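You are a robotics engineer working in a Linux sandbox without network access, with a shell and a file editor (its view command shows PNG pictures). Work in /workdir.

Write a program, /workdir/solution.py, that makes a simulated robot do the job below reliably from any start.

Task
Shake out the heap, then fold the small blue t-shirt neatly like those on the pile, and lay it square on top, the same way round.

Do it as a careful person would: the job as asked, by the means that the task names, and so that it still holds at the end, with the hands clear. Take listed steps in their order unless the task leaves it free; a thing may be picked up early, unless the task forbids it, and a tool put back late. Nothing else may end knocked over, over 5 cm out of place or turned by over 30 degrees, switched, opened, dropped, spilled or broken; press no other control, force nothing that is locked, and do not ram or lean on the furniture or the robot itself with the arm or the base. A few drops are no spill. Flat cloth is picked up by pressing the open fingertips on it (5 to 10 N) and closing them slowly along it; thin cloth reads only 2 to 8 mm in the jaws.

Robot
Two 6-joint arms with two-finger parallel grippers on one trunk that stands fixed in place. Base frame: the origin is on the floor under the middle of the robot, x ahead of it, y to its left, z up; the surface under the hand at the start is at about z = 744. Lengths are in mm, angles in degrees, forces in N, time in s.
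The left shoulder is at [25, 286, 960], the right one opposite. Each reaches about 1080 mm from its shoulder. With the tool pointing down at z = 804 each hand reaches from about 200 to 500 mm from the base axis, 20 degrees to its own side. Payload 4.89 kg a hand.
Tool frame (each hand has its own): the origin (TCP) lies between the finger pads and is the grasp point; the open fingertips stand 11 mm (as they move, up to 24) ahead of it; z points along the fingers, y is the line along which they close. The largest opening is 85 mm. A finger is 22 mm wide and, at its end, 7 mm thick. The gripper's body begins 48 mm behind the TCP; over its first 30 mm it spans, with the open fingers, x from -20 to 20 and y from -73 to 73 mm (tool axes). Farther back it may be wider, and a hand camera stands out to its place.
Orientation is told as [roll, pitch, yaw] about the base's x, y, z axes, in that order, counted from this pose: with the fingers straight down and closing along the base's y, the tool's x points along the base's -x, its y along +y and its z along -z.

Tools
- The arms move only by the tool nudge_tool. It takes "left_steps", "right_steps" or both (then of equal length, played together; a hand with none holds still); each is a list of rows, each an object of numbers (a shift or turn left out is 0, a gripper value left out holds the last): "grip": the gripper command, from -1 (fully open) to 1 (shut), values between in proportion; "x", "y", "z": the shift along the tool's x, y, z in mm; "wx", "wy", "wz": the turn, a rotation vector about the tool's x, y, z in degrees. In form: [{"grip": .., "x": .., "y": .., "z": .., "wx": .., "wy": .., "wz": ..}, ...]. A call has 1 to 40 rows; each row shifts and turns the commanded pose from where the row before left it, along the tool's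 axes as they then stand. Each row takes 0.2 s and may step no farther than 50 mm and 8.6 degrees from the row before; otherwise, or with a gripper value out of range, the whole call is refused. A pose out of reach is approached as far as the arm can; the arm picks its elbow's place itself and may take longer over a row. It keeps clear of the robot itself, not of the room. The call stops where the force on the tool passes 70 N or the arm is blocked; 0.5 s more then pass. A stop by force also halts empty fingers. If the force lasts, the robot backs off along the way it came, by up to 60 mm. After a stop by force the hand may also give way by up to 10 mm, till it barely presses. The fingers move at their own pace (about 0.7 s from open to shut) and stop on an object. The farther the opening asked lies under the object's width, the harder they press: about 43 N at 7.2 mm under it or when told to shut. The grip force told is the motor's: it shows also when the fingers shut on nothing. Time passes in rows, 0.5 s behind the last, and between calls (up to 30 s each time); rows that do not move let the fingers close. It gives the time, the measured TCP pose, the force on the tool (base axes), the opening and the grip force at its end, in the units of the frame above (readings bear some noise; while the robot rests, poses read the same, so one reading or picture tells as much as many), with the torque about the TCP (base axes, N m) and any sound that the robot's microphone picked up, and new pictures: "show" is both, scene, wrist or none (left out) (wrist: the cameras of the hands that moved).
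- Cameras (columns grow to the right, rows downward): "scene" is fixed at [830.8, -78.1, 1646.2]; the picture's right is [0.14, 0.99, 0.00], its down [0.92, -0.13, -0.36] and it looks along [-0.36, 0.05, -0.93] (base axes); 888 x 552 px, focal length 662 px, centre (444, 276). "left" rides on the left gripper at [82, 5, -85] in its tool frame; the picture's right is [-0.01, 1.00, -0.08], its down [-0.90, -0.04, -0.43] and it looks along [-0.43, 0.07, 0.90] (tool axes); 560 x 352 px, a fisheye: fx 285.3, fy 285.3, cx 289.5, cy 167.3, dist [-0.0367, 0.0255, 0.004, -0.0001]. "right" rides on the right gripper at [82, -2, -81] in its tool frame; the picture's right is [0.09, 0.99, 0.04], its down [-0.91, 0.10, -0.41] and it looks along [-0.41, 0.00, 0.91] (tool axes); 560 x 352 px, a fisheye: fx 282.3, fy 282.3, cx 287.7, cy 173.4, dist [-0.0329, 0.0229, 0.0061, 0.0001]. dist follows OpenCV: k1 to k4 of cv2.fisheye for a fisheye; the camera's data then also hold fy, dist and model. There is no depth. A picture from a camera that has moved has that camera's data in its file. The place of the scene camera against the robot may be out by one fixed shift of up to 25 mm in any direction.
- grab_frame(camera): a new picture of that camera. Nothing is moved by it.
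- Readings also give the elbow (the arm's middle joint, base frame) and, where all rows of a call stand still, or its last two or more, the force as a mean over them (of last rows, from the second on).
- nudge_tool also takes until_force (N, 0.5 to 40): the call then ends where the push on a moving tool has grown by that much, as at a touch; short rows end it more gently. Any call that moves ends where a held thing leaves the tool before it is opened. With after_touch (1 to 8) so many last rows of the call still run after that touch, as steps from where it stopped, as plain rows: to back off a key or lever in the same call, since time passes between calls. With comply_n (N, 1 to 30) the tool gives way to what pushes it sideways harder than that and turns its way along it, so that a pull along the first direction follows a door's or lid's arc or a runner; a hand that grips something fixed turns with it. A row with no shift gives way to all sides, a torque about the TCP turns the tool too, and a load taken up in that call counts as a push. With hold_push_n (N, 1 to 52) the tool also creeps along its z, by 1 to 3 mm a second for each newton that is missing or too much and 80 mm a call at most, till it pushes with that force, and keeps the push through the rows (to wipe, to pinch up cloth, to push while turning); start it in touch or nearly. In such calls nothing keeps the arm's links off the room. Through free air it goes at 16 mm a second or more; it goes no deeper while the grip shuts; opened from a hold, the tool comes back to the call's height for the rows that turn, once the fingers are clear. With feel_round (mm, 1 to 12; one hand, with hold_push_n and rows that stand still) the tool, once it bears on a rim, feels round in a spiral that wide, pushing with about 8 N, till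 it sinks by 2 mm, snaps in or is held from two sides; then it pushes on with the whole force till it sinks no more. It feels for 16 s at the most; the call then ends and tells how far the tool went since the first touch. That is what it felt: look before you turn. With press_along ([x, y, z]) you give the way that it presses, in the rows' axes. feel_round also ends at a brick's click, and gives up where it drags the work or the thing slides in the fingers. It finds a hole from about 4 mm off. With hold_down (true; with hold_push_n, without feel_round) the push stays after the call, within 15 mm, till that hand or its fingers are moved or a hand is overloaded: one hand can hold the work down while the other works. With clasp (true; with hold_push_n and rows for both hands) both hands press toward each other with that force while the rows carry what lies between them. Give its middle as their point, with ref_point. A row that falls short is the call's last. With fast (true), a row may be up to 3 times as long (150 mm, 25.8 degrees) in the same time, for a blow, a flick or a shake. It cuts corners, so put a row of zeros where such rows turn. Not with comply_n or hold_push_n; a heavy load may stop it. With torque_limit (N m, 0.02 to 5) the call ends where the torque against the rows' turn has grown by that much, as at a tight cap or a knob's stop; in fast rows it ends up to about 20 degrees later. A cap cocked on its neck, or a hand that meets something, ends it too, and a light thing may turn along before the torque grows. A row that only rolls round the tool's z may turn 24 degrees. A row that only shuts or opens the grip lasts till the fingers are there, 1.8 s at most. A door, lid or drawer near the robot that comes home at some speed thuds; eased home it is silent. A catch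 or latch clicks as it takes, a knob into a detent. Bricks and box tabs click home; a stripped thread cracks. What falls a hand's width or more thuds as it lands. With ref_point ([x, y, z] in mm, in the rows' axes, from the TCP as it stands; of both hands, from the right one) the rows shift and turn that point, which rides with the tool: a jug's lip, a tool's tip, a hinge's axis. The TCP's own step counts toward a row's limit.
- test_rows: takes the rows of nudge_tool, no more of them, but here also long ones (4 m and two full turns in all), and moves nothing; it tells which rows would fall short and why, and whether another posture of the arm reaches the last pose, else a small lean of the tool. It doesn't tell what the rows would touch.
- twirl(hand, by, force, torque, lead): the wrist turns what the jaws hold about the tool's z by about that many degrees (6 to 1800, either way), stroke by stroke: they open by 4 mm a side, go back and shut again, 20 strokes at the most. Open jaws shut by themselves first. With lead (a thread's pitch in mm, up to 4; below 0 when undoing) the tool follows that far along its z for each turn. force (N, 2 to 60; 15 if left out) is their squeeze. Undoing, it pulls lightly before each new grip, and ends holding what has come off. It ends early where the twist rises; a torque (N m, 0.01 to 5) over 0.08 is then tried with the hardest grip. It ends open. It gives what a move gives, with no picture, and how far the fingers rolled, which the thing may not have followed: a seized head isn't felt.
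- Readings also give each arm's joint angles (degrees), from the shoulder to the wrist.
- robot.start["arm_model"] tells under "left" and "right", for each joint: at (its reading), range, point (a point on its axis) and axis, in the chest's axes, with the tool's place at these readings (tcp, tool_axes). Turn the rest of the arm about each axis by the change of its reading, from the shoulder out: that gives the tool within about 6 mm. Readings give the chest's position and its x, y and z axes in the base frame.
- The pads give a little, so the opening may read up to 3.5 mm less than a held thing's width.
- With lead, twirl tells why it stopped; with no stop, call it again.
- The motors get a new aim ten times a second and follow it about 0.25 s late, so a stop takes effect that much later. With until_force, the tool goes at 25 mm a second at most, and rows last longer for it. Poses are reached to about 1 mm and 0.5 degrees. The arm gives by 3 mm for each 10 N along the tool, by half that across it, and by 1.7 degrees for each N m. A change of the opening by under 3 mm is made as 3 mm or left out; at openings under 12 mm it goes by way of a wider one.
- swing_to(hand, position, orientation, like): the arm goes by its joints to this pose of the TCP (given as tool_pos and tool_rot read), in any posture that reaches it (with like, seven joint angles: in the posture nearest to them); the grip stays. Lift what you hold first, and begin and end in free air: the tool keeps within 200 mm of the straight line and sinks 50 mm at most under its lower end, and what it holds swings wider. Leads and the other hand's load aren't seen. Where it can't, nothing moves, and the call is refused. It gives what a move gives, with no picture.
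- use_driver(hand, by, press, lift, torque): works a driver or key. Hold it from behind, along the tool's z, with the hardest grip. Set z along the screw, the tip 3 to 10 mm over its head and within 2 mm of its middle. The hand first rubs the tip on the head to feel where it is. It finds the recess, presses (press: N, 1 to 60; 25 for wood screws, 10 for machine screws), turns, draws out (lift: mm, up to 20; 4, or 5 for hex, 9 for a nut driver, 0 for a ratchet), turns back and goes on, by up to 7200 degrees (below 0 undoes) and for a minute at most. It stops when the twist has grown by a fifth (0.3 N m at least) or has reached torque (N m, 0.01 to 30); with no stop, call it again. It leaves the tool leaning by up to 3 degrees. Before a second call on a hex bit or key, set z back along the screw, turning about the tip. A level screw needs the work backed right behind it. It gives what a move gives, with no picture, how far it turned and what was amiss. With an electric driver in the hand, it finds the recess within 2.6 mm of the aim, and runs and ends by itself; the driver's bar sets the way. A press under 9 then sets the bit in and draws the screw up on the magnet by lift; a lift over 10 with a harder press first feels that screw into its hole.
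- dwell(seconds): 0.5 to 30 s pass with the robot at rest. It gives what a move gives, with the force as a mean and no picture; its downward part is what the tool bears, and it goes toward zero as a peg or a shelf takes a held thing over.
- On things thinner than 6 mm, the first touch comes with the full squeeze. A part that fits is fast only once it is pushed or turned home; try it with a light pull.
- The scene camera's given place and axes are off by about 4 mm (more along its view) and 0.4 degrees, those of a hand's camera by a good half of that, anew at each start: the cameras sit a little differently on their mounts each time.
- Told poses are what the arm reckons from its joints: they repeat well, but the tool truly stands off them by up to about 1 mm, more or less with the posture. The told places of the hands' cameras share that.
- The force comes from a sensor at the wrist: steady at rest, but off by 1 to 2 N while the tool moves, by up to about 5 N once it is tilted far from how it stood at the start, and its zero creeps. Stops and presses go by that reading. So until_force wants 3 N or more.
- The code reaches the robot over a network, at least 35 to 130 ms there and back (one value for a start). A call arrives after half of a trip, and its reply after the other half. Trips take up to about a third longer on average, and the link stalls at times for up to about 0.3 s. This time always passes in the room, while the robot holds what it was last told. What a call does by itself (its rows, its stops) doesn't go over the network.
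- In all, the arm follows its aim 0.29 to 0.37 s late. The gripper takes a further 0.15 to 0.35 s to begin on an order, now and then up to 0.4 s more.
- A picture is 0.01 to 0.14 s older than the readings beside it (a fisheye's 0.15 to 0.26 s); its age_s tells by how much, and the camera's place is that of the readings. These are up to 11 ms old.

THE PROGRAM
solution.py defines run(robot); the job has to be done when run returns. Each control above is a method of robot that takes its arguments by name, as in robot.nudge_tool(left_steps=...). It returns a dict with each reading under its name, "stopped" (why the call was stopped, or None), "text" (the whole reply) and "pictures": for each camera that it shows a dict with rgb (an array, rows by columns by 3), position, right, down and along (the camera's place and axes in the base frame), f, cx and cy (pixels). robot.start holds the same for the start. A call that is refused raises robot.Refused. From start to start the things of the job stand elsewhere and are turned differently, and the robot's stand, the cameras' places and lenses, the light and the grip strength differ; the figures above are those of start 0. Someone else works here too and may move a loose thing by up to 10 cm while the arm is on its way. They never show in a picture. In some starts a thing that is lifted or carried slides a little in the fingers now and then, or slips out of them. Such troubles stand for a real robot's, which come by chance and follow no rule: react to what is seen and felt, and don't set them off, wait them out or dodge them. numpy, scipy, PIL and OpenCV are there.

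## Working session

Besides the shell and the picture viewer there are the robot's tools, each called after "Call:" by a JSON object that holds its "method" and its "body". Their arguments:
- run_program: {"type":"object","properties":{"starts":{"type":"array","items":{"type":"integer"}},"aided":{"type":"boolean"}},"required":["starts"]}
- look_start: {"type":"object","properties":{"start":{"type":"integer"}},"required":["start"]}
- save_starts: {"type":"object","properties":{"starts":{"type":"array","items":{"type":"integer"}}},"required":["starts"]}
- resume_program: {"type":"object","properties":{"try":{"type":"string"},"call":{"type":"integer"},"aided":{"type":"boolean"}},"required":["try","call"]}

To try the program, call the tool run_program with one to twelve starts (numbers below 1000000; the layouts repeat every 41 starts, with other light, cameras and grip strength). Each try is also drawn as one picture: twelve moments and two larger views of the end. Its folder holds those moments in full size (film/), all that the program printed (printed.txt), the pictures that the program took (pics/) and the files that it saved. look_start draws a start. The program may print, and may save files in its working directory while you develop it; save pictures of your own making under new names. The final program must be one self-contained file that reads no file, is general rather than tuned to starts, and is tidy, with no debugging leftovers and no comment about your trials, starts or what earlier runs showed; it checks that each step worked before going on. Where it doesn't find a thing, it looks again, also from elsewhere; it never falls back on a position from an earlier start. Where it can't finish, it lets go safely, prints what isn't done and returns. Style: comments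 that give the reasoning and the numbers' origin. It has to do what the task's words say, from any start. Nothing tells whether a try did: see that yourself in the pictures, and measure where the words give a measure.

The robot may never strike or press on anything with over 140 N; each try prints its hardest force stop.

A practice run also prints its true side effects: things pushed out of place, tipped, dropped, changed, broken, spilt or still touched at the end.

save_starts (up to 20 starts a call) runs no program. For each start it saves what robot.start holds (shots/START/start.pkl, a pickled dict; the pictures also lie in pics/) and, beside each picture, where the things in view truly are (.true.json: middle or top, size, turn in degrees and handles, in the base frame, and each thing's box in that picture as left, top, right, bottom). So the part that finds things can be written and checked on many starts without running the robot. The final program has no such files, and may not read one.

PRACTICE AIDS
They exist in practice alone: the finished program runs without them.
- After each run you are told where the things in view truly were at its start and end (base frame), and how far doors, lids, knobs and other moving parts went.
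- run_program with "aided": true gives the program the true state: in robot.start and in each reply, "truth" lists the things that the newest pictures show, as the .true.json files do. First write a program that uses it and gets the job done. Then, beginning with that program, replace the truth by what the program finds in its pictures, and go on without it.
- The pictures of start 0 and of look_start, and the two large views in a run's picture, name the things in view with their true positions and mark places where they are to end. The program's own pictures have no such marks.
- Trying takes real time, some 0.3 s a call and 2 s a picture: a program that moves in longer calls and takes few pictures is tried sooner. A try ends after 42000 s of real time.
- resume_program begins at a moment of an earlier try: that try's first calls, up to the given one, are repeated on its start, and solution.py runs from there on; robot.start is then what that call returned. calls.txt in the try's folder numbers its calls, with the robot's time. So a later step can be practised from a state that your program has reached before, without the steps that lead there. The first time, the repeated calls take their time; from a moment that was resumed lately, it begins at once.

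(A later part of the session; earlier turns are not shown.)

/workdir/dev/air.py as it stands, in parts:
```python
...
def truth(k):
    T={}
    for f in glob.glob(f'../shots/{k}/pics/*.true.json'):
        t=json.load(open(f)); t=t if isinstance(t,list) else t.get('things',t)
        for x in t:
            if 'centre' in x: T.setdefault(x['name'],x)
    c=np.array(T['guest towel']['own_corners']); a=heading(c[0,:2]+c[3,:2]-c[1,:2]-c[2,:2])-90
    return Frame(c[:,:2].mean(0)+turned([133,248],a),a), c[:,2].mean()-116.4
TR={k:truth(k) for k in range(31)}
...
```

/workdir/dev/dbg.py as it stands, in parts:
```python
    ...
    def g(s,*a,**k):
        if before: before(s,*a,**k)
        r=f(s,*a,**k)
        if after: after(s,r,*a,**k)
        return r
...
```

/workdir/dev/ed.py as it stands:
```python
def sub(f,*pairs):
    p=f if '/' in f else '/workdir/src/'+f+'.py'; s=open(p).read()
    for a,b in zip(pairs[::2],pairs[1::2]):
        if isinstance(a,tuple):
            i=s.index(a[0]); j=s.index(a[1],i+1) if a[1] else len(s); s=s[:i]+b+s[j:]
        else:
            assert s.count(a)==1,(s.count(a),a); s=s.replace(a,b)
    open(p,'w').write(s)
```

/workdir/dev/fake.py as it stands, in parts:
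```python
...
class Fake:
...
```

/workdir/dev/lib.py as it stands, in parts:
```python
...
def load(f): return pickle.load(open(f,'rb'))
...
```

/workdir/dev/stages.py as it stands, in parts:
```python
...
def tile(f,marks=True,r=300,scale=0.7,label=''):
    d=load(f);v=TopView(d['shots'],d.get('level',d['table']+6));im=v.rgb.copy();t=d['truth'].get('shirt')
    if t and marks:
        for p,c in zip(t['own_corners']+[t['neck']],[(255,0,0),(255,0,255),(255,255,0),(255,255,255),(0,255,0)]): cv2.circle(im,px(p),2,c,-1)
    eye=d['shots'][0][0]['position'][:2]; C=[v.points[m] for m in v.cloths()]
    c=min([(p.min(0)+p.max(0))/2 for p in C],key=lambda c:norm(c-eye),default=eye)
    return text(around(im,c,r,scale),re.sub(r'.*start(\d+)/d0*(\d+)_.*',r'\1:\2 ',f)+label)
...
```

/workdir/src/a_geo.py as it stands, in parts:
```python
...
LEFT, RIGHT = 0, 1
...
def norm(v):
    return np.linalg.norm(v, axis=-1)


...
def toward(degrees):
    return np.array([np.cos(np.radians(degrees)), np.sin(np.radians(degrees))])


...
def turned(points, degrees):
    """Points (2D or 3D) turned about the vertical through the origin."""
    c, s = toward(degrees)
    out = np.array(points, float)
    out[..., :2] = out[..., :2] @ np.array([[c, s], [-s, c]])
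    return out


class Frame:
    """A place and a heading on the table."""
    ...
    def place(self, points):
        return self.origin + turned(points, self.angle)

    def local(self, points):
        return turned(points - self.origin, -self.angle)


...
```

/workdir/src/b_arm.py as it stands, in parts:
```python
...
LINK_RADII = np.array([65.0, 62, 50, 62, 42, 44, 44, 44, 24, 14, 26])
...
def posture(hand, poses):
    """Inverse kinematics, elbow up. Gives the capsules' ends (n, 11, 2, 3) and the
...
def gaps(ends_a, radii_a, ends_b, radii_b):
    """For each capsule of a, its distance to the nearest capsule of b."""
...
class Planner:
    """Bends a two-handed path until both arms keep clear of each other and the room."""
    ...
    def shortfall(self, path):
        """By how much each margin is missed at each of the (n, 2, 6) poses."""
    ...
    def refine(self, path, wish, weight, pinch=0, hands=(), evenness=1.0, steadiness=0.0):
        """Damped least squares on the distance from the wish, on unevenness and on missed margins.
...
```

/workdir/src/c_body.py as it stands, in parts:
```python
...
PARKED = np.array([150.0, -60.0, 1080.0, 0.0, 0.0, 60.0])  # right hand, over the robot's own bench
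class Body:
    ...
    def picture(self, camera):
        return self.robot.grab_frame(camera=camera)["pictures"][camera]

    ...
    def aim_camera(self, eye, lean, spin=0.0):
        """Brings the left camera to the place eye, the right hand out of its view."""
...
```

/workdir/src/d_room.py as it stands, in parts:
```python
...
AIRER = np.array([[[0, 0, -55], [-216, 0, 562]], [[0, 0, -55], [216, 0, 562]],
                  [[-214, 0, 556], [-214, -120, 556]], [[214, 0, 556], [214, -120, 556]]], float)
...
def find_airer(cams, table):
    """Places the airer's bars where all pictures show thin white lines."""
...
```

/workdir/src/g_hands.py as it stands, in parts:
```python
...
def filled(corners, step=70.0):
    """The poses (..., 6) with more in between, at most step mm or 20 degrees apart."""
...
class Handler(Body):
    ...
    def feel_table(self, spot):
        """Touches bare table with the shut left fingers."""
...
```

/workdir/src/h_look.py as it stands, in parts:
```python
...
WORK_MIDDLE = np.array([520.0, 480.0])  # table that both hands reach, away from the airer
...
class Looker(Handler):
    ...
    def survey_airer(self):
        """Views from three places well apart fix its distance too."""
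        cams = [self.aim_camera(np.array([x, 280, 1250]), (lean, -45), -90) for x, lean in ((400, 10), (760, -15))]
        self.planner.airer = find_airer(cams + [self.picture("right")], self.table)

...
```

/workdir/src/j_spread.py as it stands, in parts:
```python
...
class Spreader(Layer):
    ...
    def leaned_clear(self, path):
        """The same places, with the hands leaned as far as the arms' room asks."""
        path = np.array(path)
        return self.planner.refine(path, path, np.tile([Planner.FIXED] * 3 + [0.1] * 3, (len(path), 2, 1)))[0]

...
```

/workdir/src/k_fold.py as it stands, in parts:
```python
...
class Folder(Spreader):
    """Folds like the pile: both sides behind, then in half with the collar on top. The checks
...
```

```bash
cd /workdir/dev; cat > ex.py <<'E'
from air import *
import fake
KS=sorted(map(int,os.listdir('../shots')),key=lambda k:(k%41,k))
def tr2(k):
    try: return truth(k)
    except KeyError: return TR[k%41]
# all bars: poles of both sides, rails
BARS=[]
for y in (0,-600):
    for s in(-1,1): BARS.append([[0,y,-55],[s*216,y,562]])
for s in(-1,1):
    for z in(556,318,80): x=s*216*(z+55)/617; BARS.append([[x,0,z],[x,-600,z]])
BARS=np.array(BARS,float)
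def clear(f,t,poses,hand=RIGHT):
    ends,room=posture(hand,np.array(poses)); B=turned(BARS,f.angle)+[*f.origin,t]
    return gaps(ends,LINK_RADII,B,np.full(len(B),8.)),room
def body(k):
    b=Folder(fake.Fake(k,lambda *a:[]),744.); return b
if __name__=='__main__':
  for k in KS:
    b=body(k); f,t=tr2(k); g,room=clear(f,t,b.aim[1:])
    print(k%41,k,'air',f.origin.round(),round(f.angle),'R',b.aim[1,:3].round(),'loc',f.local(b.aim[1,:2]).round(),round(b.aim[1,2]-t),'gap',g.min().round(),g.argmin(),'L',b.aim[0,:3].round(),clear(f,t,b.aim[:1],LEFT)[0].min().round())
E
OMP_NUM_THREADS=1 python3 ex.py
```

```text
0 0 air [ 601. -255.] -4 R [ 335. -197. 1064.] loc [-270.   41.] 319 gap 15.0 7 L [ 628.  134. 1004.] 336.0
1 1 air [ 616. -203.] 0 R [ 343. -182. 1090.] loc [-273.   20.] 346 gap 8.0 7 L [627. 282. 983.] 423.0
2 2 air [ 594. -280.] -6 R [ 574. -272. 1060.] loc [-21.   6.] 328 gap 4.0 4 L [ 532.  178. 1064.] 377.0
3 3 air [ 641. -234.] -1 R [ 669. -334. 1091.] loc [  31. -100.] 346 gap 11.0 4 L [630. 157. 985.] 329.0
3 44 air [ 641. -234.] -2 R [ 358. -150.  990.] loc [-286.   76.] 245 gap 56.0 7 L [530. 180. 999.] 335.0
4 4 air [ 624. -168.] 2 R [ 637. -216. 1087.] loc [ 11. -49.] 344 gap 11.0 4 L [ 592.  328. 1018.] 437.0
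5 5 air [ 683. -196.] 5 R [ 354. -160. 1016.] loc [-325.   67.] 271 gap 76.0 7 L [ 527.  191. 1016.] 324.0
6 6 air [ 645. -154.] 4 R [ 353. -161. 1010.] loc [-292.   15.] 271 gap 26.0 7 L [ 659.  274. 1007.] 359.0
7 7 air [ 712. -149.] 8 R [ 444. -166. 1058.] loc [-268.   19.] 315 gap 4.0 7 L [ 644.  392. 1060.] 479.0
8 8 air [ 655. -125.] 5 R [ 358. -148. 1050.] loc [-297.    6.] 312 gap 29.0 7 L [ 524.  344. 1070.] 409.0
9 9 air [ 662. -148.] 1 R [ 367. -125. 1042.] loc [-294.   29.] 297 gap 32.0 7 L [ 516.  221. 1089.] 297.0
10 10 air [ 642. -193.] 2 R [ 366. -127. 1021.] loc [-274.   73.] 278 gap 41.0 5 L [ 519.  211. 1070.] 333.0
11 11 air [ 600. -228.] -2 R [ 592. -258. 1094.] loc [ -7. -30.] 348 gap 15.0 4 L [ 602.  237. 1089.] 413.0
12 12 air [ 616. -235.] -3 R [ 626. -364. 1074.] loc [  16. -129.] 332 gap 4.0 4 L [670. 266. 999.] 436.0
12 53 air [ 616. -235.] -3 R [ 333. -199. 1054.] loc [-284.   22.] 312 gap 19.0 7 L [ 583.  236. 1007.] 400.0
13 13 air [ 595. -254.] -5 R [ 577. -311. 1093.] loc [-13. -58.] 348 gap 15.0 4 L [ 532.  178. 1066.] 353.0
14 14 air [ 622. -198.] 2 R [ 343. -181.  970.] loc [-279.   26.] 240 gap 23.0 7 L [ 519.  212. 1043.] 342.0
15 15 air [ 612. -191.] 0 R [ 343. -182. 1060.] loc [-269.   11.] 328 gap 2.0 7 L [ 534.  291. 1079.] 415.0
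16 16 air [ 624. -169.] 3 R [ 650. -267. 1055.] loc [ 21. -99.] 320 gap -3.0 4 L [638. 322. 981.] 422.0
17 17 air [ 621. -205.] -2 R [ 354. -160. 1046.] loc [-269.   38.] 303 gap 13.0 7 L [ 619.  192. 1076.] 348.0
18 18 air [ 615. -228.] -2 R [ 651. -298. 1041.] loc [ 39. -69.] 308 gap -6.0 4 L [ 535.  168. 1074.] 322.0
19 19 air [ 651. -179.] 2 R [ 362. -140.  996.] loc [-288.   48.] 261 gap 36.0 7 L [ 540.  300. 1018.] 408.0
20 20 air [ 607. -254.] -5 R [ 342. -183. 1072.] loc [-270.   49.] 324 gap 20.0 7 L [ 599.  155. 1001.] 342.0
21 21 air [612. -77.] -6 R [ 534. -171. 1085.] loc [ -69. -101.] 349 gap 15.0 6 L [ 502.  331. 1054.] 319.0
21 62 air [612. -77.] -6 R [ 536. -165. 1084.] loc [-67. -95.] 348 gap 15.0 6 L [ 614.  274. 1032.] 294.0
21 103 air [612. -77.] -6 R [ 524. -197. 1084.] loc [ -76. -129.] 348 gap 11.0 6 L [ 579.  289. 1050.] 297.0
21 144 air [612. -77.] -6 R [ 584. -158. 1084.] loc [-20. -84.] 348 gap 19.0 4 L [ 674.  365. 1070.] 309.0
21 185 air [612. -77.] -6 R [ 532. -176. 1084.] loc [ -70. -107.] 348 gap 14.0 6 L [611. 395. 994.] 333.0
21 226 air [612. -77.] -6 R [ 531. -182. 1085.] loc [ -71. -112.] 349 gap 13.0 6 L [ 694.  364. 1009.] 296.0
21 267 air [612. -77.] -6 R [ 542. -141. 1069.] loc [-64. -70.] 333 gap 6.0 6 L [ 650.  350. 1058.] 320.0
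21 308 air [612. -77.] -6 R [ 531. -179. 1084.] loc [ -71. -109.] 348 gap 13.0 6 L [ 633.  314. 1004.] 322.0
21 349 air [612. -77.] -6 R [ 611. -124. 1044.] loc [  4. -47.] 308 gap -5.0 4 L [563. 390. 997.] 356.0
22 22 air [ 650. -195.] 0 R [ 364. -135. 1006.] loc [-286.   62.] 264 gap 42.0 7 L [ 684.  342. 1034.] 438.0
23 23 air [ 607. -280.] -5 R [ 324. -214. 1028.] loc [-288.   40.] 287 gap 30.0 7 L [ 542.  140. 1025.] 339.0
24 24 air [ 608. -245.] -4 R [ 346. -176. 1018.] loc [-266.   50.] 271 gap 18.0 7 L [ 522.  204. 1074.] 368.0
25 25 air [ 659. -156.] 5 R [ 374. -103. 1000.] loc [-279.   79.] 257 gap 51.0 7 L [ 501.  253. 1033.] 345.0
26 26 air [ 592. -368.] 1 R [ 397. -260. 1074.] loc [-194.  110.] 339 gap 31.0 5 L [ 558.   50. 1037.] 360.0
26 67 air [ 592. -368.] 1 R [ 381. -283.  979.] loc [-210.   87.] 244 gap 36.0 7 L [540. 150. 985.] 448.0
26 108 air [ 592. -368.] 1 R [ 394. -264. 1071.] loc [-197.  106.] 336 gap 34.0 5 L [ 543.  141. 1072.] 446.0
27 27 air [ 691. -276.] 5 R [ 440. -179. 1013.] loc [-242.  120.] 265 gap 53.0 5 L [ 580.  214. 1049.] 429.0
27 68 air [ 691. -276.] 5 R [ 438. -180. 1022.] loc [-243.  119.] 274 gap 52.0 5 L [ 656.  201. 1035.] 422.0
27 109 air [ 691. -276.] 5 R [ 422. -215. 1011.] loc [-262.   85.] 263 gap 45.0 7 L [ 532.  178. 1076.] 391.0
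28 28 air [ 633. -227.] -4 R [ 605. -227. 1059.] loc [-28.  -2.] 328 gap 3.0 4 L [ 632.  296. 1036.] 458.0
29 29 air [ 641. -183.] 3 R [ 360. -145. 1039.] loc [-279.   51.] 295 gap 29.0 7 L [ 682.  275. 1033.] 388.0
30 30 air [587. -87.] -2 R [ 601. -210. 1080.] loc [  17. -122.] 347 gap 20.0 4 L [ 521.  284. 1043.] 301.0
30 71 air [587. -87.] -2 R [ 525. -197. 1082.] loc [ -60. -111.] 349 gap 17.0 4 L [ 537.  303. 1079.] 327.0
30 112 air [587. -87.] -2 R [ 631. -237. 1082.] loc [  47. -149.] 348 gap 21.0 4 L [521. 345. 976.] 357.0
30 153 air [587. -87.] -2 R [ 616. -196. 1082.] loc [  31. -108.] 348 gap 20.0 4 L [562. 267. 988.] 291.0
30 194 air [587. -87.] -2 R [ 622. -179. 1038.] loc [ 37. -91.] 304 gap -4.0 4 L [ 686.  387. 1046.] 316.0
30 235 air [587. -87.] -2 R [ 589. -159. 1082.] loc [  4. -72.] 349 gap 20.0 4 L [ 579.  276. 1038.] 311.0
30 276 air [587. -87.] -2 R [ 544. -137. 1082.] loc [-42. -51.] 348 gap 19.0 4 L [ 660.  393. 1054.] 326.0
```

```bash
cd /workdir/dev; cat > ex1.py <<'E'
from ex import *
for k in KS:
    P=load(f'../shots/{k}/start.pkl')['pictures']; f,t=tr2(k); o=[]
    for names in(['scene'],['scene','right'],['scene','right','left']):
        a=find_airer([P[n] for n in names],744.); o.append(f"{f.local(a.origin).round().astype(int)} {a.angle-f.angle:.0f}")
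    print(k%41,k,round(t-744),*o,sep=' | ')
E
OMP_NUM_THREADS=1 python3 ex1.py
```

```text
0 | 0 | 0 | [12  6] 1 | [22  1] -3 | [25  1] -3
1 | 1 | 0 | [5 6] 3 | [17  3] -1 | [5 3] 3
2 | 2 | -11 | [-22   8] 2 | [-10   2] -2 | [-1  0] -3
3 | 3 | 1 | [-11  17] 1 | [-11  14] 2 | [-11  14] 2
3 | 44 | 1 | [ 2 24] 4 | [12 17] -0 | [ 0 21] 3
4 | 4 | -1 | [-24   2] 4 | [-24  -4] -2 | [-24  -4] -2
5 | 5 | 0 | [-13   5] 1 | [-13   5] 1 | [-13   5] 1
6 | 6 | -4 | [-11  -5] -2 | [-11  -2] -2 | [-8 -5] -3
7 | 7 | -1 | [-44  -2] 7 | [ 5 -1] 1 | [ 5 -1] 1
8 | 8 | -7 | [20  4] -3 | [15 -2] -0 | [ 8 -1] 3
9 | 9 | 1 | [-15  18] 0 | [2 8] -4 | [2 8] -4
10 | 10 | -2 | [-15  13] -2 | [-25  13] 4 | [-9 13] -3
11 | 11 | 2 | [-16   1] -0 | [-9 -2] -4 | [-6 -2] -3
12 | 12 | -2 | [7 8] 2 | [10  8] -1 | [10  8] -1
12 | 53 | -2 | [-20  11] 3 | [-7  4] -2 | [-7  4] -2
13 | 13 | 1 | [-56  26] -1 | [19 -4] 5 | [-8  9] 2
14 | 14 | -14 | [-1 22] 1 | [-42   0] -1 | [-1 21] 1
15 | 15 | -12 | [21  8] 1 | [25 -2] -2 | [ 6 -5] -0
16 | 16 | -9 | [-6 23] 1 | [-13  27] 4 | [-13  27] 5
17 | 17 | -1 | [69 -7] -4 | [69 -4] -4 | [69 -4] -4
18 | 18 | -12 | [-4 -8] 5 | [ 3 -6] 1 | [ 1 -5] 3
19 | 19 | -10 | [22  1] -1 | [10  2] 1 | [5 3] 3
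20 | 20 | 4 | [-20   2] 0 | [-20   2] 0 | [-20   2] 0
21 | 21 | -8 | [-181    9] -11 | [-149    5] -11 | [-2 -3] -1
21 | 62 | -8 | [-1 17] 2 | [-6  3] -7 | [-3  4] -5
21 | 103 | -8 | [ 0 20] 5 | [1 7] -1 | [1 4] -3
21 | 144 | -8 | [23 19] 4 | [24  6] -2 | [24  6] -2
21 | 185 | -8 | [-29   4] 2 | [-5 -4] -6 | [-5 -4] -6
21 | 226 | -8 | [0 4] 2 | [1 1] 2 | [1 1] 2
21 | 267 | -8 | [29 -7] -4 | [18 -4] 3 | [18 -4] 3
21 | 308 | -8 | [ 3 13] 1 | [-2  1] -3 | [-2  1] -3
21 | 349 | -8 | [-16   8] -3 | [-10   3] -3 | [-10   3] -3
22 | 22 | -2 | [-20  -9] 1 | [ 0 -5] -4 | [ 0 -5] -4
23 | 23 | -3 | [12 14] -1 | [15  8] -1 | [15  8] -1
24 | 24 | 3 | [11 19] 2 | [19  3] -5 | [15  3] -3
25 | 25 | -1 | [12 -9] -1 | [10 -5] -0 | [ 3 -5] 0
26 | 26 | -9 | [22 11] -3 | [37 10] -7 | [-2  8] 9
26 | 67 | -9 | [  7 -16] -3 | [ 11 -12] -1 | [ 11 -12] -1
26 | 108 | -9 | [ 1 -2] 2 | [ 1 -2] 2 | [ 1 -2] 2
27 | 27 | 4 | [-18  -6] -1 | [-12   0] -3 | [-6 -4] -4
27 | 68 | 4 | [-17   7] 1 | [-17   7] 1 | [-17   7] 1
27 | 109 | 4 | [ 7 18] -1 | [-27   1] -3 | [-10  20] 4
28 | 28 | -13 | [13 11] 1 | [15  4] 1 | [15  4] 1
29 | 29 | 0 | [-33   8] 3 | [-30   8] 1 | [-30   8] 1
30 | 30 | -11 | [ 13 -10] -0 | [ 9 -6] 3 | [ 3 -6] 2
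30 | 71 | -11 | [-8 17] 4 | [-7  1] -5 | [-8 17] 4
30 | 112 | -11 | [267 -18] -11 | [266 -18] -12 | [267 -15] -10
30 | 153 | -11 | [-37 -14] -2 | [-37 -14] -3 | [3 0] 0
30 | 194 | -11 | [ -3 -13] -3 | [  0 -10] -3 | [  0 -10] -3
30 | 235 | -11 | [14 -7] 1 | [10 -6] 4 | [10 -6] 3
30 | 276 | -11 | [ -3 -10] 4 | [ 6 -7] 1 | [ 6 -7] 1
```

```bash
cd /workdir/dev; cp -r ../src ../src_ctx7; PYTHONPATH=. python3 - <<'E'
from ed import sub
sub('j_spread',('    def leaned_clear','    def shake'),'')
sub('c_body','''    def leg(self, start''','''    def leaned_clear(self, path):
        """The same places, with the hands leaned as far as the arms' room asks."""
        path = np.array(path)
        return self.planner.refine(path, path, np.tile([Planner.FIXED] * 3 + [0.1] * 3, (len(path), 2, 1)))[0]

    def leg(self, start''',
'''the right hand out of its view."""''','''the right hand out of its view."""''',
'wish = np.array([[pose, PARKED]])','wish = np.array([[pose, PARKED if self.planner.airer else self.aim[RIGHT]]])',
'''"""Brings the left camera to the place eye, the right hand out of its view."""''','''"""Brings the left camera to the place eye. The right hand makes way, once the airer is known."""''',
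'''raise (Blocked if "blocked" in why else Trouble)(why)''','''raise (Blocked if "blocked" in why or "limit" in why else Trouble)(why)''')
sub('h_look',('    def free_arms','        for at in ([570'),'''    def survey_airer(self):
        """Views from three places well apart fix its distance too."""
        cams = [self.aim_camera(np.array([x, 280, 1250]), (lean, -45), -90) for x, lean in ((400, 10), (760, -15))]
        return find_airer(cams + [self.picture("right")], self.table)

    def free_right_arm(self, airer):
        """The right hand starts a few mm from the airer's bars. From the robot's side of them it can back
        straight off; from between the poles it first climbs out, up the middle and over the top rail."""
        hand, (half, _, top) = self.aim[RIGHT], AIRER[1, 1]
        across, along = airer.local(hand[:2])
        stops = [hand, PARKED]
        if across > -0.7 * half:
            middle, high = airer.place([30, along]), self.table + top + 70  # the camera needs more room behind
            stops[1:1] = [[*middle, hand[2] + 90, 0, 0, 0], [*middle, high, 0, 0, 0], [*PARKED[:2], high, *PARKED[3:]]]
        path = filled([[self.aim[LEFT], stop] for stop in stops])
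        self.play(self.leaned_clear(path)[1:], speed=80)

    def prepare(self):
        """Finds the airer, the table, the pile and the heap."""
        if not self.planner.airer:
            airer = self.survey_airer()
            self.free_right_arm(airer)
            self.planner.airer = airer
        self.feel_table(WORK_MIDDLE)
        self.planner.airer = self.survey_airer()  # now that no arm hides it
''')
sub('i_lay','''            if isinstance(trouble, Blocked):  # the airer is all that stands near the arms
                self.survey_airer()''','''            if isinstance(trouble, Blocked) and self.planner.airer:  # it is all that stands near the arms
                self.planner.airer = self.survey_airer()''')
E
grep -h -i "stop\|limit" ../runs/021_start103/printed.txt ../runs/016_start21/printed.txt | sort | uniq -c | head
cat > ex2.py <<'E'
from ex import *
rng=np.random.default_rng(int(sys.argv[1])); b=body(0); R=[]
b.aim_camera(np.array([760,280,1250]),(-15,-45),-90); L=b.aim[0].copy(); print(L.round())
def play(p,**k): b.got=np.array(p)
b.play=play
while len(R)<400:
    f=Frame([rng.uniform(570,730),rng.uniform(-400,-60)],rng.uniform(-8,8)); t=744+rng.uniform(-15,6)
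    xy=[rng.uniform(500,700),rng.uniform(-380,-100)] if rng.random()<.7 else rng.choice([388,475])*toward(rng.uniform(-42,-10))
    h=np.array([*xy,t+(348 if rng.random()<.4 else rng.uniform(235,350)),0,0,0]); g0=clear(f,t,[h])[0][0]
    if g0.min()<-6: continue
    b.aim=np.array([L,h]); b.free_right_arm(Frame(f.origin+rng.uniform(-20,20,2),f.angle+rng.uniform(-3,3)))
    P=np.concatenate([b.aim[None],b.got]); P=np.linspace(P[:-1],P[1:],12).swapaxes(0,1).reshape(-1,2,6)
    g,room=clear(f,t,P[:,1]); loss=(np.minimum(g0.min(),25)-g.min(1)); i=loss.argmax()
    R.append((loss.max().round(),*f.local(h[:2]).round(),round(h[2]-t),g0.min().round(),g.min().round(),g[i].argmin(),i,room.min().round(),b.planner.shortfall(P).max().round(),abs(P[:,1,3:5]).max().round(),abs(P[:,0]-L).max().round(),*f.origin.round()))
R=np.array(R); np.set_printoptions(suppress=True,linewidth=150)
print('loss lx ly z g0 gmin link i room short lean leftmove air'); print(R[np.argsort(-R[:,0])[:14]]); print(R.min(0),R.max(0),sep='\n')
E
OMP_NUM_THREADS=1 python3 ex2.py 0
```

```text
      1 A step failed: stopped in row 10 (right hand): the arm was blocked; the commanded pose is now the measured one.
      1 A step failed: stopped in row 11 (right hand): the arm was blocked; the commanded pose is now the measured one.
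      1 A step failed: stopped in row 12 (right hand): the arm was blocked; the commanded pose is now the measured one.
      1 A step failed: stopped in row 13 (right hand): the force on the tool passed its limit at 131 N (the readings are from after the stop); the commanded pose is now the measured one.
      1 A step failed: stopped in row 14 (right hand): the arm was blocked; the commanded pose is now the measured one.
      1 A step failed: stopped in row 16 (right hand): the arm was blocked; the commanded pose is now the measured one.
      1 A step failed: stopped in row 3 (right hand): the arm was blocked (forearm on something outside); the commanded pose is now the measured one.
      1 A step failed: stopped in row 3 (right hand): the arm was blocked; the commanded pose is now the measured one.
      1 A step failed: stopped in row 3 (right hand): the force on the tool passed its limit at 86 N (the readings are from after the stop); the commanded pose is now the measured one.
      1 A step failed: stopped in row 3 (right hand): the force on the tool passed its limit at 87 N (the readings are from after the stop); the commanded pose is now the measured one.
[ 742.  149. 1233.  -14.  -45.  -90.]
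loss lx ly z g0 gmin link i room short lean leftmove air
[[  58. -150. -236.  348.    6.  -52.    7.   16.   15.    0.    0.    0.  683. -129.]
 [  57. -153. -134.  348.    6.  -51.    7.   14.   15.    0.    0.    0.  678. -207.]
 [  52. -159.  -88.  348.    3.  -50.    7.   11.   18.    0.    0.    0.  660. -145.]
 [  35. -173.  -59.  238.   -1.  -36.    7.    8.   20.    0.    0.    0.  625.  -85.]
 [  27. -154.   84.  292.   -5.  -32.    5.    9.   -0.    0.   16.    0.  707. -400.]
 [   2.  -73.  241.  271.   16.   14.    4.    9.   -0.    0.   16.    0.  641. -399.]
 [   0. -247.   48.  348.    6.    6.    7.    0.   18.    0.    0.    0.  596. -225.]
 [   0.   89.   98.  348.    8.    8.    4.    0.   -0.    0.    7.    0.  579. -326.]
 [   0.  -65.   -5.  348.   -2.   -2.   10.    0.   -0.    0.   20.    0.  667. -137.]
 [   0.   13. -262.  350.   17.   17.    4.    0.   -0.    0.   10.    0.  641.  -79.]
 [   0. -218.  213.  348.   25.   25.    5.    0.   20.    0.    0.    0.  721. -388.]
 [   0.  -61.   68.  348.   15.   15.    4.    0.   -0.    0.   13.    0.  633. -168.]
 [   0. -249.  117.  323.   12.   12.    5.    0.   20.    0.    0.    0.  625. -213.]
 [   0.   54.  146.  348.   10.   10.    4.    0.   -0.    0.   10.    0.  581. -321.]]
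[-129. -424. -322.  237.   -6.  -52.    4.    0.   -1.    0.    0.    0.  570. -400.]
[ 58. 125. 323. 350. 154. 154.  10.  35.  20.   1.  27.   0. 730. -60.]
```

```bash
cd /workdir/dev; PYTHONPATH=. python3 - <<'E'
from ed import sub
sub('h_look','if across > -0.7 * half:','if across + half > max(along, 0) / 2:  # the near pole is in the way back')
E
OMP_NUM_THREADS=1 python3 ex2.py 0 | head -9;  OMP_NUM_THREADS=1 python3 ex2.py 1 | head -9; grep -h "A step failed" ../runs/021_*/printed.txt | cut -c1-150 | sort | uniq -c | sort -rn | head -30
```

```text
[ 742.  149. 1233.  -14.  -45.  -90.]
loss lx ly z g0 gmin link i room short lean leftmove air
[[  49. -173.  -59.  238.   -1.  -50.    4.   15.   -0.    0.   12.    0.  625.  -85.]
 [  27. -154.   84.  292.   -5.  -32.    5.    9.   -0.    0.   16.    0.  707. -400.]
 [   5. -141.  168.  348.    5.   -0.    5.    7.   20.    0.    0.    0.  710. -322.]
 [   4. -128.  157.  348.    3.   -1.    5.    5.   20.    0.    0.    0.  677. -302.]
 [   3. -126.  176.  348.    6.    3.    5.    3.   20.    0.    0.    0.  691. -303.]
 [   2.  -73.  241.  271.   16.   14.    4.    9.   -0.    0.   16.    0.  641. -399.]
 [   1. -133.  230.  323.   21.   20.    5.    2.   20.    0.    0.    0.  729. -370.]
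[ 742.  149. 1233.  -14.  -45.  -90.]
loss lx ly z g0 gmin link i room short lean leftmove air
[[  75. -188.   94.  262.   32.  -50.    5.   18.   -0.    0.    3.    0.  595. -330.]
 [  53. -184.   64.  239.    2.  -52.    5.   17.   -0.    0.   17.    0.  652. -153.]
 [  46. -170.  -60.  241.   -3.  -50.    4.   23.   -0.    0.   23.    0.  728. -189.]
 [  44.  -83. -207.  238.   -5.  -50.    4.   11.   -0.    0.   15.    0.  701. -174.]
 [   7. -141.  138.  348.    6.   -1.    5.    5.   20.    0.    0.    0.  690. -249.]
 [   4. -139.  148.  348.    3.   -1.    5.    5.   20.    0.    0.    0.  711. -299.]
 [   3. -120.  191.  348.    6.    3.    5.   11.   20.    0.    0.    0.  649. -359.]
      6 A step failed: a hand fell short of its aim.
      4 A step failed: a move was refused (row 1 steps farther than a row can; nothing moved).
      2 A step failed: the shirt is out of the two hands' reach.
      1 A step failed: the shirt is not square on the pile (wider 24).
      1 A step failed: the shirt is not square on the pile (overhang 26, wider 34).
      1 A step failed: the shirt is not square on the pile (overhang 25).
      1 A step failed: the shirt is not square on the pile (overhang 19).
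      1 A step failed: the shirt is not square on the pile (overhang 18, wider 30).
      1 A step failed: the shirt is not square on the pile (height 42).
      1 A step failed: the shirt did not come to lie flat.
      1 A step failed: the folded shirt is not neat (front -7).
      1 A step failed: the folded shirt is not neat (aside -16).
      1 A step failed: the first fold is uneven (side 69).
      1 A step failed: stopped in row 4 (right hand): the force on the tool passed its limit at 112 N (the readings are from after the stop); the commanded po
      1 A step failed: stopped in row 3 (right hand): the force on the tool passed its limit at 87 N (the readings are from after the stop); the commanded pos
      1 A step failed: stopped in row 3 (right hand): the force on the tool passed its limit at 86 N (the readings are from after the stop); the commanded pos
      1 A step failed: stopped in row 13 (right hand): the force on the tool passed its limit at 131 N (the readings are from after the stop); the commanded p
```

```bash
cd /workdir/dev; grep -B8 -A1 -h "farther than\|fell short" ../runs/021_*/log.txt | cut -c1-250 | head -60; cat e14.py
```

```text
[2192s]   clk 292.6 n=2  L [479.1, 753.6, 752.9, -4.4, 0.1, -2.0] F[-0.4, -0.5, 0.0] w40.3 R [610.2, 317.5, 755.7, 36.7, 18.3, 208.8] F[-0.9, -0.1, 0.1] w40.3 
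[2213s]   clk 294.8 n=7 {'until_force': 5} L [479.2, 753.8, 737.4, -4.3, -0.0, -2.0] F[-0.9, -0.7, 2.3] w40.3 R [610.0, 317.6, 741.3, 36.8, 18.6, 208.7] F[-0.8, 0.4, 1.4] w40.3 stopped in row 7 (right hand): the force on the tool changed by as muc
[2345s]   clk 303.5 n=5 {'hold_push_n': 7} L [479.5, 753.1, 738.4, -4.3, 0.2, -2.1] F[0.0, -1.7, 7.2] w6.8 R [612.9, 319.9, 741.8, 37.1, 18.6, 208.6] F[-2.6, 2.0, 8.0] w1.9 
[2388s]   clk 306.9 n=12  L [250.6, 765.9, 1143.8, -14.1, 36.9, -18.6] F[-2.9, -1.8, 0.3] w4.2 R [250.2, 314.4, 1141.9, -15.9, -0.5, 194.4] F[1.2, 0.5, 0.7] w1.9 
[2427s]   clk 309.9 n=17 {'until_force': 3} L [263.1, 794.5, 1109.1, -21.3, 43.6, -18.5] F[-3.0, -2.9, 0.0] w4.2 R [262.6, 319.7, 1106.6, -21.0, -1.3, 194.2] F[1.2, 2.4, 1.0] w1.9 stopped in row 12 (left hand): the force on the tool changed by as muc
[2443s]   clk 311.1 n=2  L [269.1, 784.8, 1082.8, -14.7, 38.4, -19.2] F[-2.4, -2.2, 0.6] w4.2 R [268.9, 316.7, 1083.3, -19.9, -3.4, 194.8] F[0.9, 1.7, 1.1] w1.9 
[2460s]   clk 312.5 n=3  L [269.4, 784.7, 1082.9, -30.4, 41.1, -19.0] F[-3.5, -3.0, -0.5] w4.2 R [269.5, 316.3, 1083.8, -23.7, -2.5, 194.6] F[0.9, 1.5, 0.9] w1.9 
[2483s]   clk 314.3 n=12 {'fast': True} L [256.6, 784.8, 1038.9, -45.9, 47.6, -19.2] F[-3.8, -2.6, -0.9] w4.2 R [245.8, 316.5, 1040.8, -39.7, -4.4, 194.5] F[1.8, 2.2, 1.4] w1.9 
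[2499s] TROUBLE a hand fell short of its aim Traceback (most recent call last):
  File "solution.py", line 1151, in lay_flat
--
  File "solution.py", line 1082, in spread
    self.shake(BOTH, 25 * turned(line[:2], 90))
    ~~~~~~~~~~^^^^^^^^^^^^^^^^^^^^^^^^^^^^^^^^^
  File "solution.py", line 1029, in shake
    self.play([one, one, other, other] * 2 + [top] * 4, fast=True)
    ~~~~~~~~~^^^^^^^^^^^^^^^^^^^^^^^^^^^^^^^^^^^^^^^^^^^^^^^^^^^^^
  File "solution.py", line 336, in play
    raise (Blocked if "blocked" in why else Trouble)(why)
<run_path>.Trouble: a hand fell short of its aim

--
[4795s] plan (812, [[[369, 261, 733, 2, 0, -33], [653, 262, 733, 21, -19, 147]], [[782, 565, 743, -28, 22, -153], [638, 315, 743, 34, 4, 27]]])
[4802s] plan (670, [[[369, 261, 733, 5, 6, 37], [653, 262, 733, 24, -19, 147]], [[779, 615, 743, -25, 14, -73], [681, 345, 743, 27, 1, 37]]])
[4806s] plan (813, [[[369, 261, 733, 2, 0, 147], [653, 262, 733, 21, -19, 147]], [[819, 575, 743, -23, 9, 37], [721, 305, 743, 36, -7, 38]]])
[4810s] plan (790, [[[369, 261, 733, 2, 0, -33], [653, 262, 733, 21, -19, 147]], [[839, 515, 743, -21, -14, -142], [741, 245, 743, 41, -21, 37]]])
[4815s] plan (606, [[[369, 261, 733, 5, 5, 37], [653, 262, 733, 23, -19, 147]], [[755, 562, 743, -29, 8, -63], [705, 278, 743, 32, -15, 47]]])
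[4819s] plan (645, [[[369, 261, 733, 6, 7, 37], [653, 262, 733, 25, -18, 147]], [[779, 595, 743, -26, 28, -73], [681, 325, 743, 27, -4, 36]]])
[4823s] plan (613, [[[369, 261, 733, 3, 1, 2], [653, 262, 733, 21, -19, 147]], [[782, 545, 743, -25, 18, -118], [638, 295, 743, 33, -3, 26]]])
[4828s]   clk 727.6 n=26  L [479.2, 432.4, 1039.4, 8.4, -1.9, 6.8] F[1.0, 0.1, 1.1] w31.9 R [654.6, 258.9, 803.8, 26.1, -21.9, 146.6] F[-1.0, 0.3, -0.3] w31.9 
[4829s] TROUBLE a hand fell short of its aim Traceback (most recent call last):
  File "solution.py", line 1138, in lay_flat
--
  File "solution.py", line 746, in pinch
    self.travel(path[0], opening={hand: opening for hand in hands})
    ~~~~~~~~~~~^^^^^^^^^^^^^^^^^^^^^^^^^^^^^^^^^^^^^^^^^^^^^^^^^^^^
  File "solution.py", line 394, in travel
    self.play(path[1:], opening=opening)
    ~~~~~~~~~^^^^^^^^^^^^^^^^^^^^^^^^^^^
  File "solution.py", line 336, in play
    raise (Blocked if "blocked" in why else Trouble)(why)
<run_path>.Trouble: a hand fell short of its aim

--
[5690s]   clk 905.9 n=16  L [501.0, 770.0, 803.0, -0.1, -0.0, 14.0] F[-0.2, 0.0, 0.6] w39.9 R [582.2, 353.7, 802.6, 11.4, -1.5, 14.0] F[-0.8, -0.3, 0.5] w39.9 
[5694s]   clk 907.1 n=2  L [501.1, 769.8, 752.4, -0.2, 0.0, 14.0] F[0.3, -0.4, 0.7] w39.9 R [582.7, 353.5, 753.1, 6.9, 0.1, 13.9] F[-0.3, -0.4, 0.9] w39.9 
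[5714s]   clk 909.3 n=7 {'until_force': 5} L [501.4, 769.8, 735.3, -0.2, -0.0, 14.0] F[-0.2, -0.3, 2.4] w39.9 R [582.4, 354.4, 736.3, 6.9, 0.2, 13.9] F[-0.7, -0.4, 2.2] w39.9 stopped in row 7 (left hand): the force on the tool changed by as much
[5762s]   clk 913.9 n=5 {'hold_push_n': 7} L [501.3, 769.5, 736.2, 0.0, -0.2, 14.0] F[-0.1, -1.1, 5.5] w2.3 R [582.5, 354.3, 736.3, 6.8, 0.6, 13.9] F[-1.6, 1.5, 7.1] w2.3 
[5794s]   clk 917.1 n=12  L [248.3, 750.7, 1142.2, -7.6, 31.5, 3.5] F[-2.2, -1.0, 0.4] w2.3 R [250.9, 325.3, 1142.1, -18.7, 3.4, -1.8] F[0.5, 0.3, 0.8] w2.3 
[5824s]   clk 920.2 n=19 {'until_force': 3} L [259.5, 784.3, 1111.3, -12.1, 41.0, 3.4] F[-2.4, -3.5, 0.3] w2.3 R [261.6, 322.8, 1109.9, -22.3, 1.1, -15.2] F[0.7, 2.8, 1.0] w2.3 stopped in row 12 (right hand): the force on the tool changed by as mu
[5836s]   clk 921.5 n=2  L [268.6, 771.4, 1083.6, -9.0, 37.3, 3.2] F[-2.3, -2.4, 1.0] w2.3 R [269.7, 316.5, 1084.8, -24.2, -1.8, -6.5] F[0.8, 2.3, 1.3] w2.3 
[5848s]   clk 922.7 n=2  L [268.9, 771.6, 1083.3, -22.2, 42.5, 3.0] F[-2.5, -2.7, 0.1] w2.3 R [270.0, 316.8, 1083.7, -23.7, -2.3, -7.5] F[0.8, 2.1, 1.2] w2.3 
[5850s] TROUBLE a move was refused (row 1 steps farther than a row can; nothing moved) Traceback (most recent call last):
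  File "solution.py", line 305, in send
    self.reply = self.robot.nudge_tool(**{f"{HANDS[h]}_steps": r for h, r in rows.items()}, **options)
                 ~~~~~~~~~~~~~~~~~~~~~^^^^^^^^^^^^^^^^^^^^^^^^^^^^^^^^^^^^^^^^^^^^^^^^^^^^^^^^^^^^^^^^
           ~~~~~~~~~~~~^^
ATTEMPTS=4
wrapm(Folder,'survey_airer',after=lambda b,r:log('AIRER',b.planner.airer.origin,round(b.planner.airer.angle,1)))
def fini(b,r): tr(b,'result',b.pile); log('DONE',b.reply['clock']); b.survey_airer()
wrapm(Folder,'check_stack',after=fini)
```

```bash
cd /workdir/dev; PYTHONPATH=. python3 - <<'E'
from ed import sub
sub('d_room','then the ends of the two top rails.','then the two top rails.',
'[[-214, 0, 556], [-214, -120, 556]], [[214, 0, 556], [214, -120, 556]]','[[-214, 0, 556], [-214, -600, 556]], [[214, 0, 556], [214, -600, 556]]',
('    marks = np.concatenate','    best = np.array([650'),'''    pole, rail = np.linspace(0.12, 1, 24), np.linspace(0.024, 0.2, 6)  # what neither table nor washing hides
    marks = np.concatenate([a + (b - a) * shares[:, None] for (a, b), shares in zip(AIRER, (pole, pole, rail, rail))])
''')
sub('h_look',('        hand, (half, _, top)','    def prepare'),'''        hand, bars = self.aim[RIGHT], turned(AIRER, airer.angle) + [*airer.origin, self.table]
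        middle = airer.place([30, airer.local(hand[:2])[1]])  # a little beyond it, for the camera's sake
        high = bars[..., 2].max() + 70
        climb = [[*middle, hand[2] + 90, 0, 0, 0], [*middle, high, 0, 0, 0], [*PARKED[:2], high, *PARKED[3:]]]
        back = [(hand + PARKED) / 2 + [0, 30, 60, 0, 0, 0]]

        def tightness(stops):
            links, _ = posture(RIGHT, filled(stops, 10))
            return norm(np.minimum(gaps(links, LINK_RADII, bars, Planner.BERTH).min(1), 0))

        stops = min(([hand, *way, PARKED] for way in (back, climb)), key=tightness)
        self.play(self.leaned_clear(filled([[self.aim[LEFT], stop] for stop in stops]))[1:], speed=80)

''')
E
OMP_NUM_THREADS=1 python3 ex2.py 0 | head -9;  OMP_NUM_THREADS=1 python3 ex2.py 1 | head -9; grep -l "4829s" ../runs/021_*/log.txt; grep -h "TROUBLE a hand fell" -A12 ../runs/021_*/log.txt | grep "File" | awk '{print $NF}' | paste -s -d' '
```

```text
[ 742.  149. 1233.  -14.  -45.  -90.]
loss lx ly z g0 gmin link i room short lean leftmove air
[[  51. -173.  -59.  238.   -1.  -51.    7.    9.   20.    0.    0.    0.  625.  -85.]
 [  27.  -62.   30.  348.    8.  -19.    8.   23.   20.    0.    0.    0.  718. -156.]
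 [   5.  -54.   40.  348.   10.    5.    8.   25.   20.    0.    0.    0.  677. -193.]
 [   2. -123.  124.  348.   11.    9.    5.    4.   20.    0.    0.    0.  662. -272.]
 [   2. -113.   53.  348.    2.    1.    8.   10.   20.    0.    0.    0.  622. -205.]
 [   1. -111.   80.  336.   -5.   -6.    5.    2.   20.    0.    0.    0.  654. -242.]
 [   0.  -31. -169.  348.   17.   17.    4.    0.   -0.    0.   10.    0.  623. -136.]
[ 742.  149. 1233.  -14.  -45.  -90.]
loss lx ly z g0 gmin link i room short lean leftmove air
[[  46. -170.  -60.  241.   -3.  -49.    7.   10.   20.    0.    0.    0.  728. -189.]
 [  44.  -83. -207.  238.   -5.  -50.    4.   11.   -0.    0.   15.    0.  701. -174.]
 [  18. -113.   33.  342.   -4.  -21.    8.   16.   20.    0.    0.    0.  576. -138.]
 [  13.   52.   58.  348.    8.   -5.   10.   34.   20.    0.    0.    0.  575. -152.]
 [   9.   69.  -96.  348.   10.    1.   10.   38.   19.    0.    0.    0.  613. -285.]
 [   5. -184.   64.  239.    2.   -3.    5.    5.   20.    0.    0.    0.  652. -153.]
 [   5. -129.   56.  348.    0.   -5.    8.    8.   20.    0.    0.    0.  594. -156.]
../runs/021_start112/log.txt
lay_flat g spread_roughly spread shake lay_flat g spread_by_hem spread pinch lay_flat g spread_roughly spread shake lay_flat g spread_roughly spread shake lay_flat g spread_roughly spread shake lay_flat g spread_roughly spread shake
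```

```bash
cd /workdir/dev; PYTHONPATH=. python3 - <<'E'
from ed import sub
sub('h_look',('        def tightness','        self.play(self.leaned'),'''        def clearance(stops):  # past the first 60 mm, where every way is tight
            return gaps(posture(RIGHT, filled(stops, 10)[6:])[0], LINK_RADII, bars, 0).min()

        stops = max(([hand, *way, PARKED] for way in (back, climb)), key=clearance)
''')
E
for i in 0 1 2; do OMP_NUM_THREADS=1 python3 ex2.py $i | head -8 | tail -6; done
cat > ex3.py <<'E'
from ex import *
rng=np.random.default_rng(0)
for k in KS:
    b=body(k); f,t=tr2(k); got=[]; p0=b.play
    b.play=lambda p,**o:(got.append(np.concatenate([b.aim[None],p])),p0(p,**o))
    for x,l in((400,10),(760,-15)): b.aim_camera(np.array([x,280,1250]),(l,-45),-90)
    A=np.concatenate(got); A=np.linspace(A[:-1],A[1:],6).swapaxes(0,1).reshape(-1,2,6); o=[]
    a0=b.aim.copy(); b.play=lambda p,**o:got.append(np.concatenate([b.aim[None],p]))
    for i in range(6):
        b.free_right_arm(Frame(f.origin+rng.uniform(-20,20,2),f.angle+rng.uniform(-3,3))); P=got[-1]; P=np.linspace(P[:-1],P[1:],12).swapaxes(0,1).reshape(-1,2,6); g=clear(f,t,P[:,1])[0].min(1)
        o.append((int(P[:,1,2].max()>1300),round(g.min()-g[0]),round(g[norm(P[:,1,:3]-a0[1,:3])>60].min())))
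    print(k,'survey short',b.planner.shortfall(A).max().round(),b.planner.shortfall(A[:1]).max().round(),'Lgap',clear(f,t,A[:,0],LEFT)[0].min().round(),'climb',sum(x[0] for x in o),np.min(o,0)[1:],end=' | ' if KS.index(k)%2==0 else '\n')
E
OMP_NUM_THREADS=1 python3 ex3.py
```

```text
[[  49. -173.  -59.  238.   -1.  -50.    4.   15.   -0.    0.   12.    0.  625.  -85.]
 [  42.   14.   -2.  345.   10.  -32.   10.   25.   20.    0.    0.    0.  600. -152.]
 [  27.  -62.   30.  348.    8.  -19.    8.   23.   20.    0.    0.    0.  718. -156.]
 [   5.  -54.   40.  348.   10.    5.    8.   25.   20.    0.    0.    0.  677. -193.]
 [   2. -123.  124.  348.   11.    9.    5.    4.   20.    0.    0.    0.  662. -272.]
 [   2. -113.   53.  348.    2.    1.    8.   10.   20.    0.    0.    0.  622. -205.]
[[  46. -170.  -60.  241.   -3.  -49.    7.   10.   20.    0.    0.    0.  728. -189.]
 [  44.  -83. -207.  238.   -5.  -50.    4.   11.   -0.    0.   15.    0.  701. -174.]
 [  23.  -18.   -0.  348.    6.  -17.   10.   15.   20.    0.    0.    0.  689. -146.]
 [  18. -113.   33.  342.   -4.  -21.    8.   16.   20.    0.    0.    0.  576. -138.]
 [  13.   52.   58.  348.    8.   -5.   10.   34.   20.    0.    0.    0.  575. -152.]
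 [   9.   69.  -96.  348.   10.    1.   10.   38.   19.    0.    0.    0.  613. -285.]
[[  39.  -30.    5.  346.    5.  -34.   10.   23.   20.    0.    0.    0.  714. -119.]
 [  15.  -98.   42.  348.    1.  -14.    8.   16.   20.    0.    0.    0.  720. -184.]
 [  15.   -9.   58.  348.   21.    5.   10.   22.   20.    0.    0.    0.  590. -162.]
 [  14.    2.   20.  348.   18.    4.   10.   19.   20.    0.    0.    0.  606. -287.]
 [   3. -119.   57.  348.    2.   -2.    8.   10.   20.    0.    0.    0.  633. -196.]
 [   2. -114.   49.  348.    1.   -1.    8.   10.   20.    0.    0.    0.  693. -251.]
0 survey short 0.0 0.0 Lgap 336.0 climb 0 [ 0 72] | 1 survey short 0.0 0.0 Lgap 339.0 climb 0 [ 0 62]
2 survey short 0.0 0.0 Lgap 377.0 climb 6 [ 0 37] | 3 survey short 0.0 0.0 Lgap 329.0 climb 6 [ 0 48]
44 survey short 0.0 0.0 Lgap 335.0 climb 0 [ 0 71] | 4 survey short 0.0 0.0 Lgap 305.0 climb 6 [ 0 42]
5 survey short 0.0 0.0 Lgap 324.0 climb 0 [  0 126] | 6 survey short 0.0 0.0 Lgap 289.0 climb 0 [ 0 72]
7 survey short 0.0 0.0 Lgap 300.0 climb 0 [ 0 59] | 8 survey short 0.0 0.0 Lgap 262.0 climb 0 [ 0 77]
9 survey short 0.0 0.0 Lgap 288.0 climb 0 [ 0 84] | 10 survey short 0.0 0.0 Lgap 333.0 climb 0 [ 0 66]
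11 survey short 0.0 0.0 Lgap 357.0 climb 6 [ 0 46] | 12 survey short 0.0 0.0 Lgap 361.0 climb 6 [ 0 41]
53 survey short 0.0 0.0 Lgap 361.0 climb 0 [ 0 70] | 13 survey short 0.0 0.0 Lgap 353.0 climb 6 [ 0 49]
14 survey short 0.0 0.0 Lgap 336.0 climb 0 [ 0 61] | 15 survey short 0.0 0.0 Lgap 328.0 climb 0 [ 0 54]
16 survey short 0.0 0.0 Lgap 305.0 climb 6 [ 0 34] | 17 survey short 0.0 0.0 Lgap 336.0 climb 0 [ 0 67]
18 survey short 0.0 0.0 Lgap 322.0 climb 6 [ 0 30] | 19 survey short 0.0 0.0 Lgap 321.0 climb 0 [ 0 81]
20 survey short 0.0 0.0 Lgap 342.0 climb 0 [ 0 71] | 21 survey short 0.0 0.0 Lgap 193.0 climb 6 [ 0 40]
62 survey short 0.0 0.0 Lgap 193.0 climb 6 [ 0 41] | 103 survey short 0.0 0.0 Lgap 193.0 climb 6 [ 0 42]
144 survey short 0.0 0.0 Lgap 193.0 climb 6 [ 0 48] | 185 survey short 0.0 0.0 Lgap 193.0 climb 6 [ 0 42]
226 survey short 0.0 0.0 Lgap 193.0 climb 6 [ 0 39] | 267 survey short 0.0 0.0 Lgap 193.0 climb 6 [ 0 31]
308 survey short 0.0 0.0 Lgap 193.0 climb 6 [ 0 40] | 349 survey short 0.0 0.0 Lgap 193.0 climb 6 [ 0 21]
22 survey short 0.0 0.0 Lgap 332.0 climb 0 [ 0 75] | 23 survey short 0.0 0.0 Lgap 339.0 climb 0 [ 0 80]
24 survey short 0.0 0.0 Lgap 367.0 climb 0 [ 0 52] | 25 survey short 0.0 0.0 Lgap 292.0 climb 0 [ 0 75]
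26 survey short 0.0 0.0 Lgap 360.0 climb 0 [ 0 56] | 67 survey short 0.0 0.0 Lgap 448.0 climb 0 [ 0 57]
108 survey short 0.0 0.0 Lgap 446.0 climb 0 [ 0 58] | 27 survey short 0.0 0.0 Lgap 415.0 climb 0 [ 0 76]
68 survey short 0.0 0.0 Lgap 415.0 climb 0 [ 0 78] | 109 survey short 0.0 0.0 Lgap 391.0 climb 0 [  0 101]
28 survey short 0.0 0.0 Lgap 350.0 climb 6 [ 0 33] | 29 survey short 0.0 0.0 Lgap 322.0 climb 0 [ 0 82]
30 survey short 0.0 0.0 Lgap 218.0 climb 6 [ 0 54] | 71 survey short 0.0 0.0 Lgap 218.0 climb 6 [ 0 45]
112 survey short 0.0 0.0 Lgap 218.0 climb 6 [ 0 53] | 153 survey short 0.0 0.0 Lgap 218.0 climb 6 [ 0 52]
194 survey short 0.0 0.0 Lgap 218.0 climb 6 [ 0 27] | 235 survey short 0.0 0.0 Lgap 218.0 climb 6 [ 0 50]
276 survey short 0.0 0.0 Lgap 218.0 climb 6 [ 0 43] | 
```

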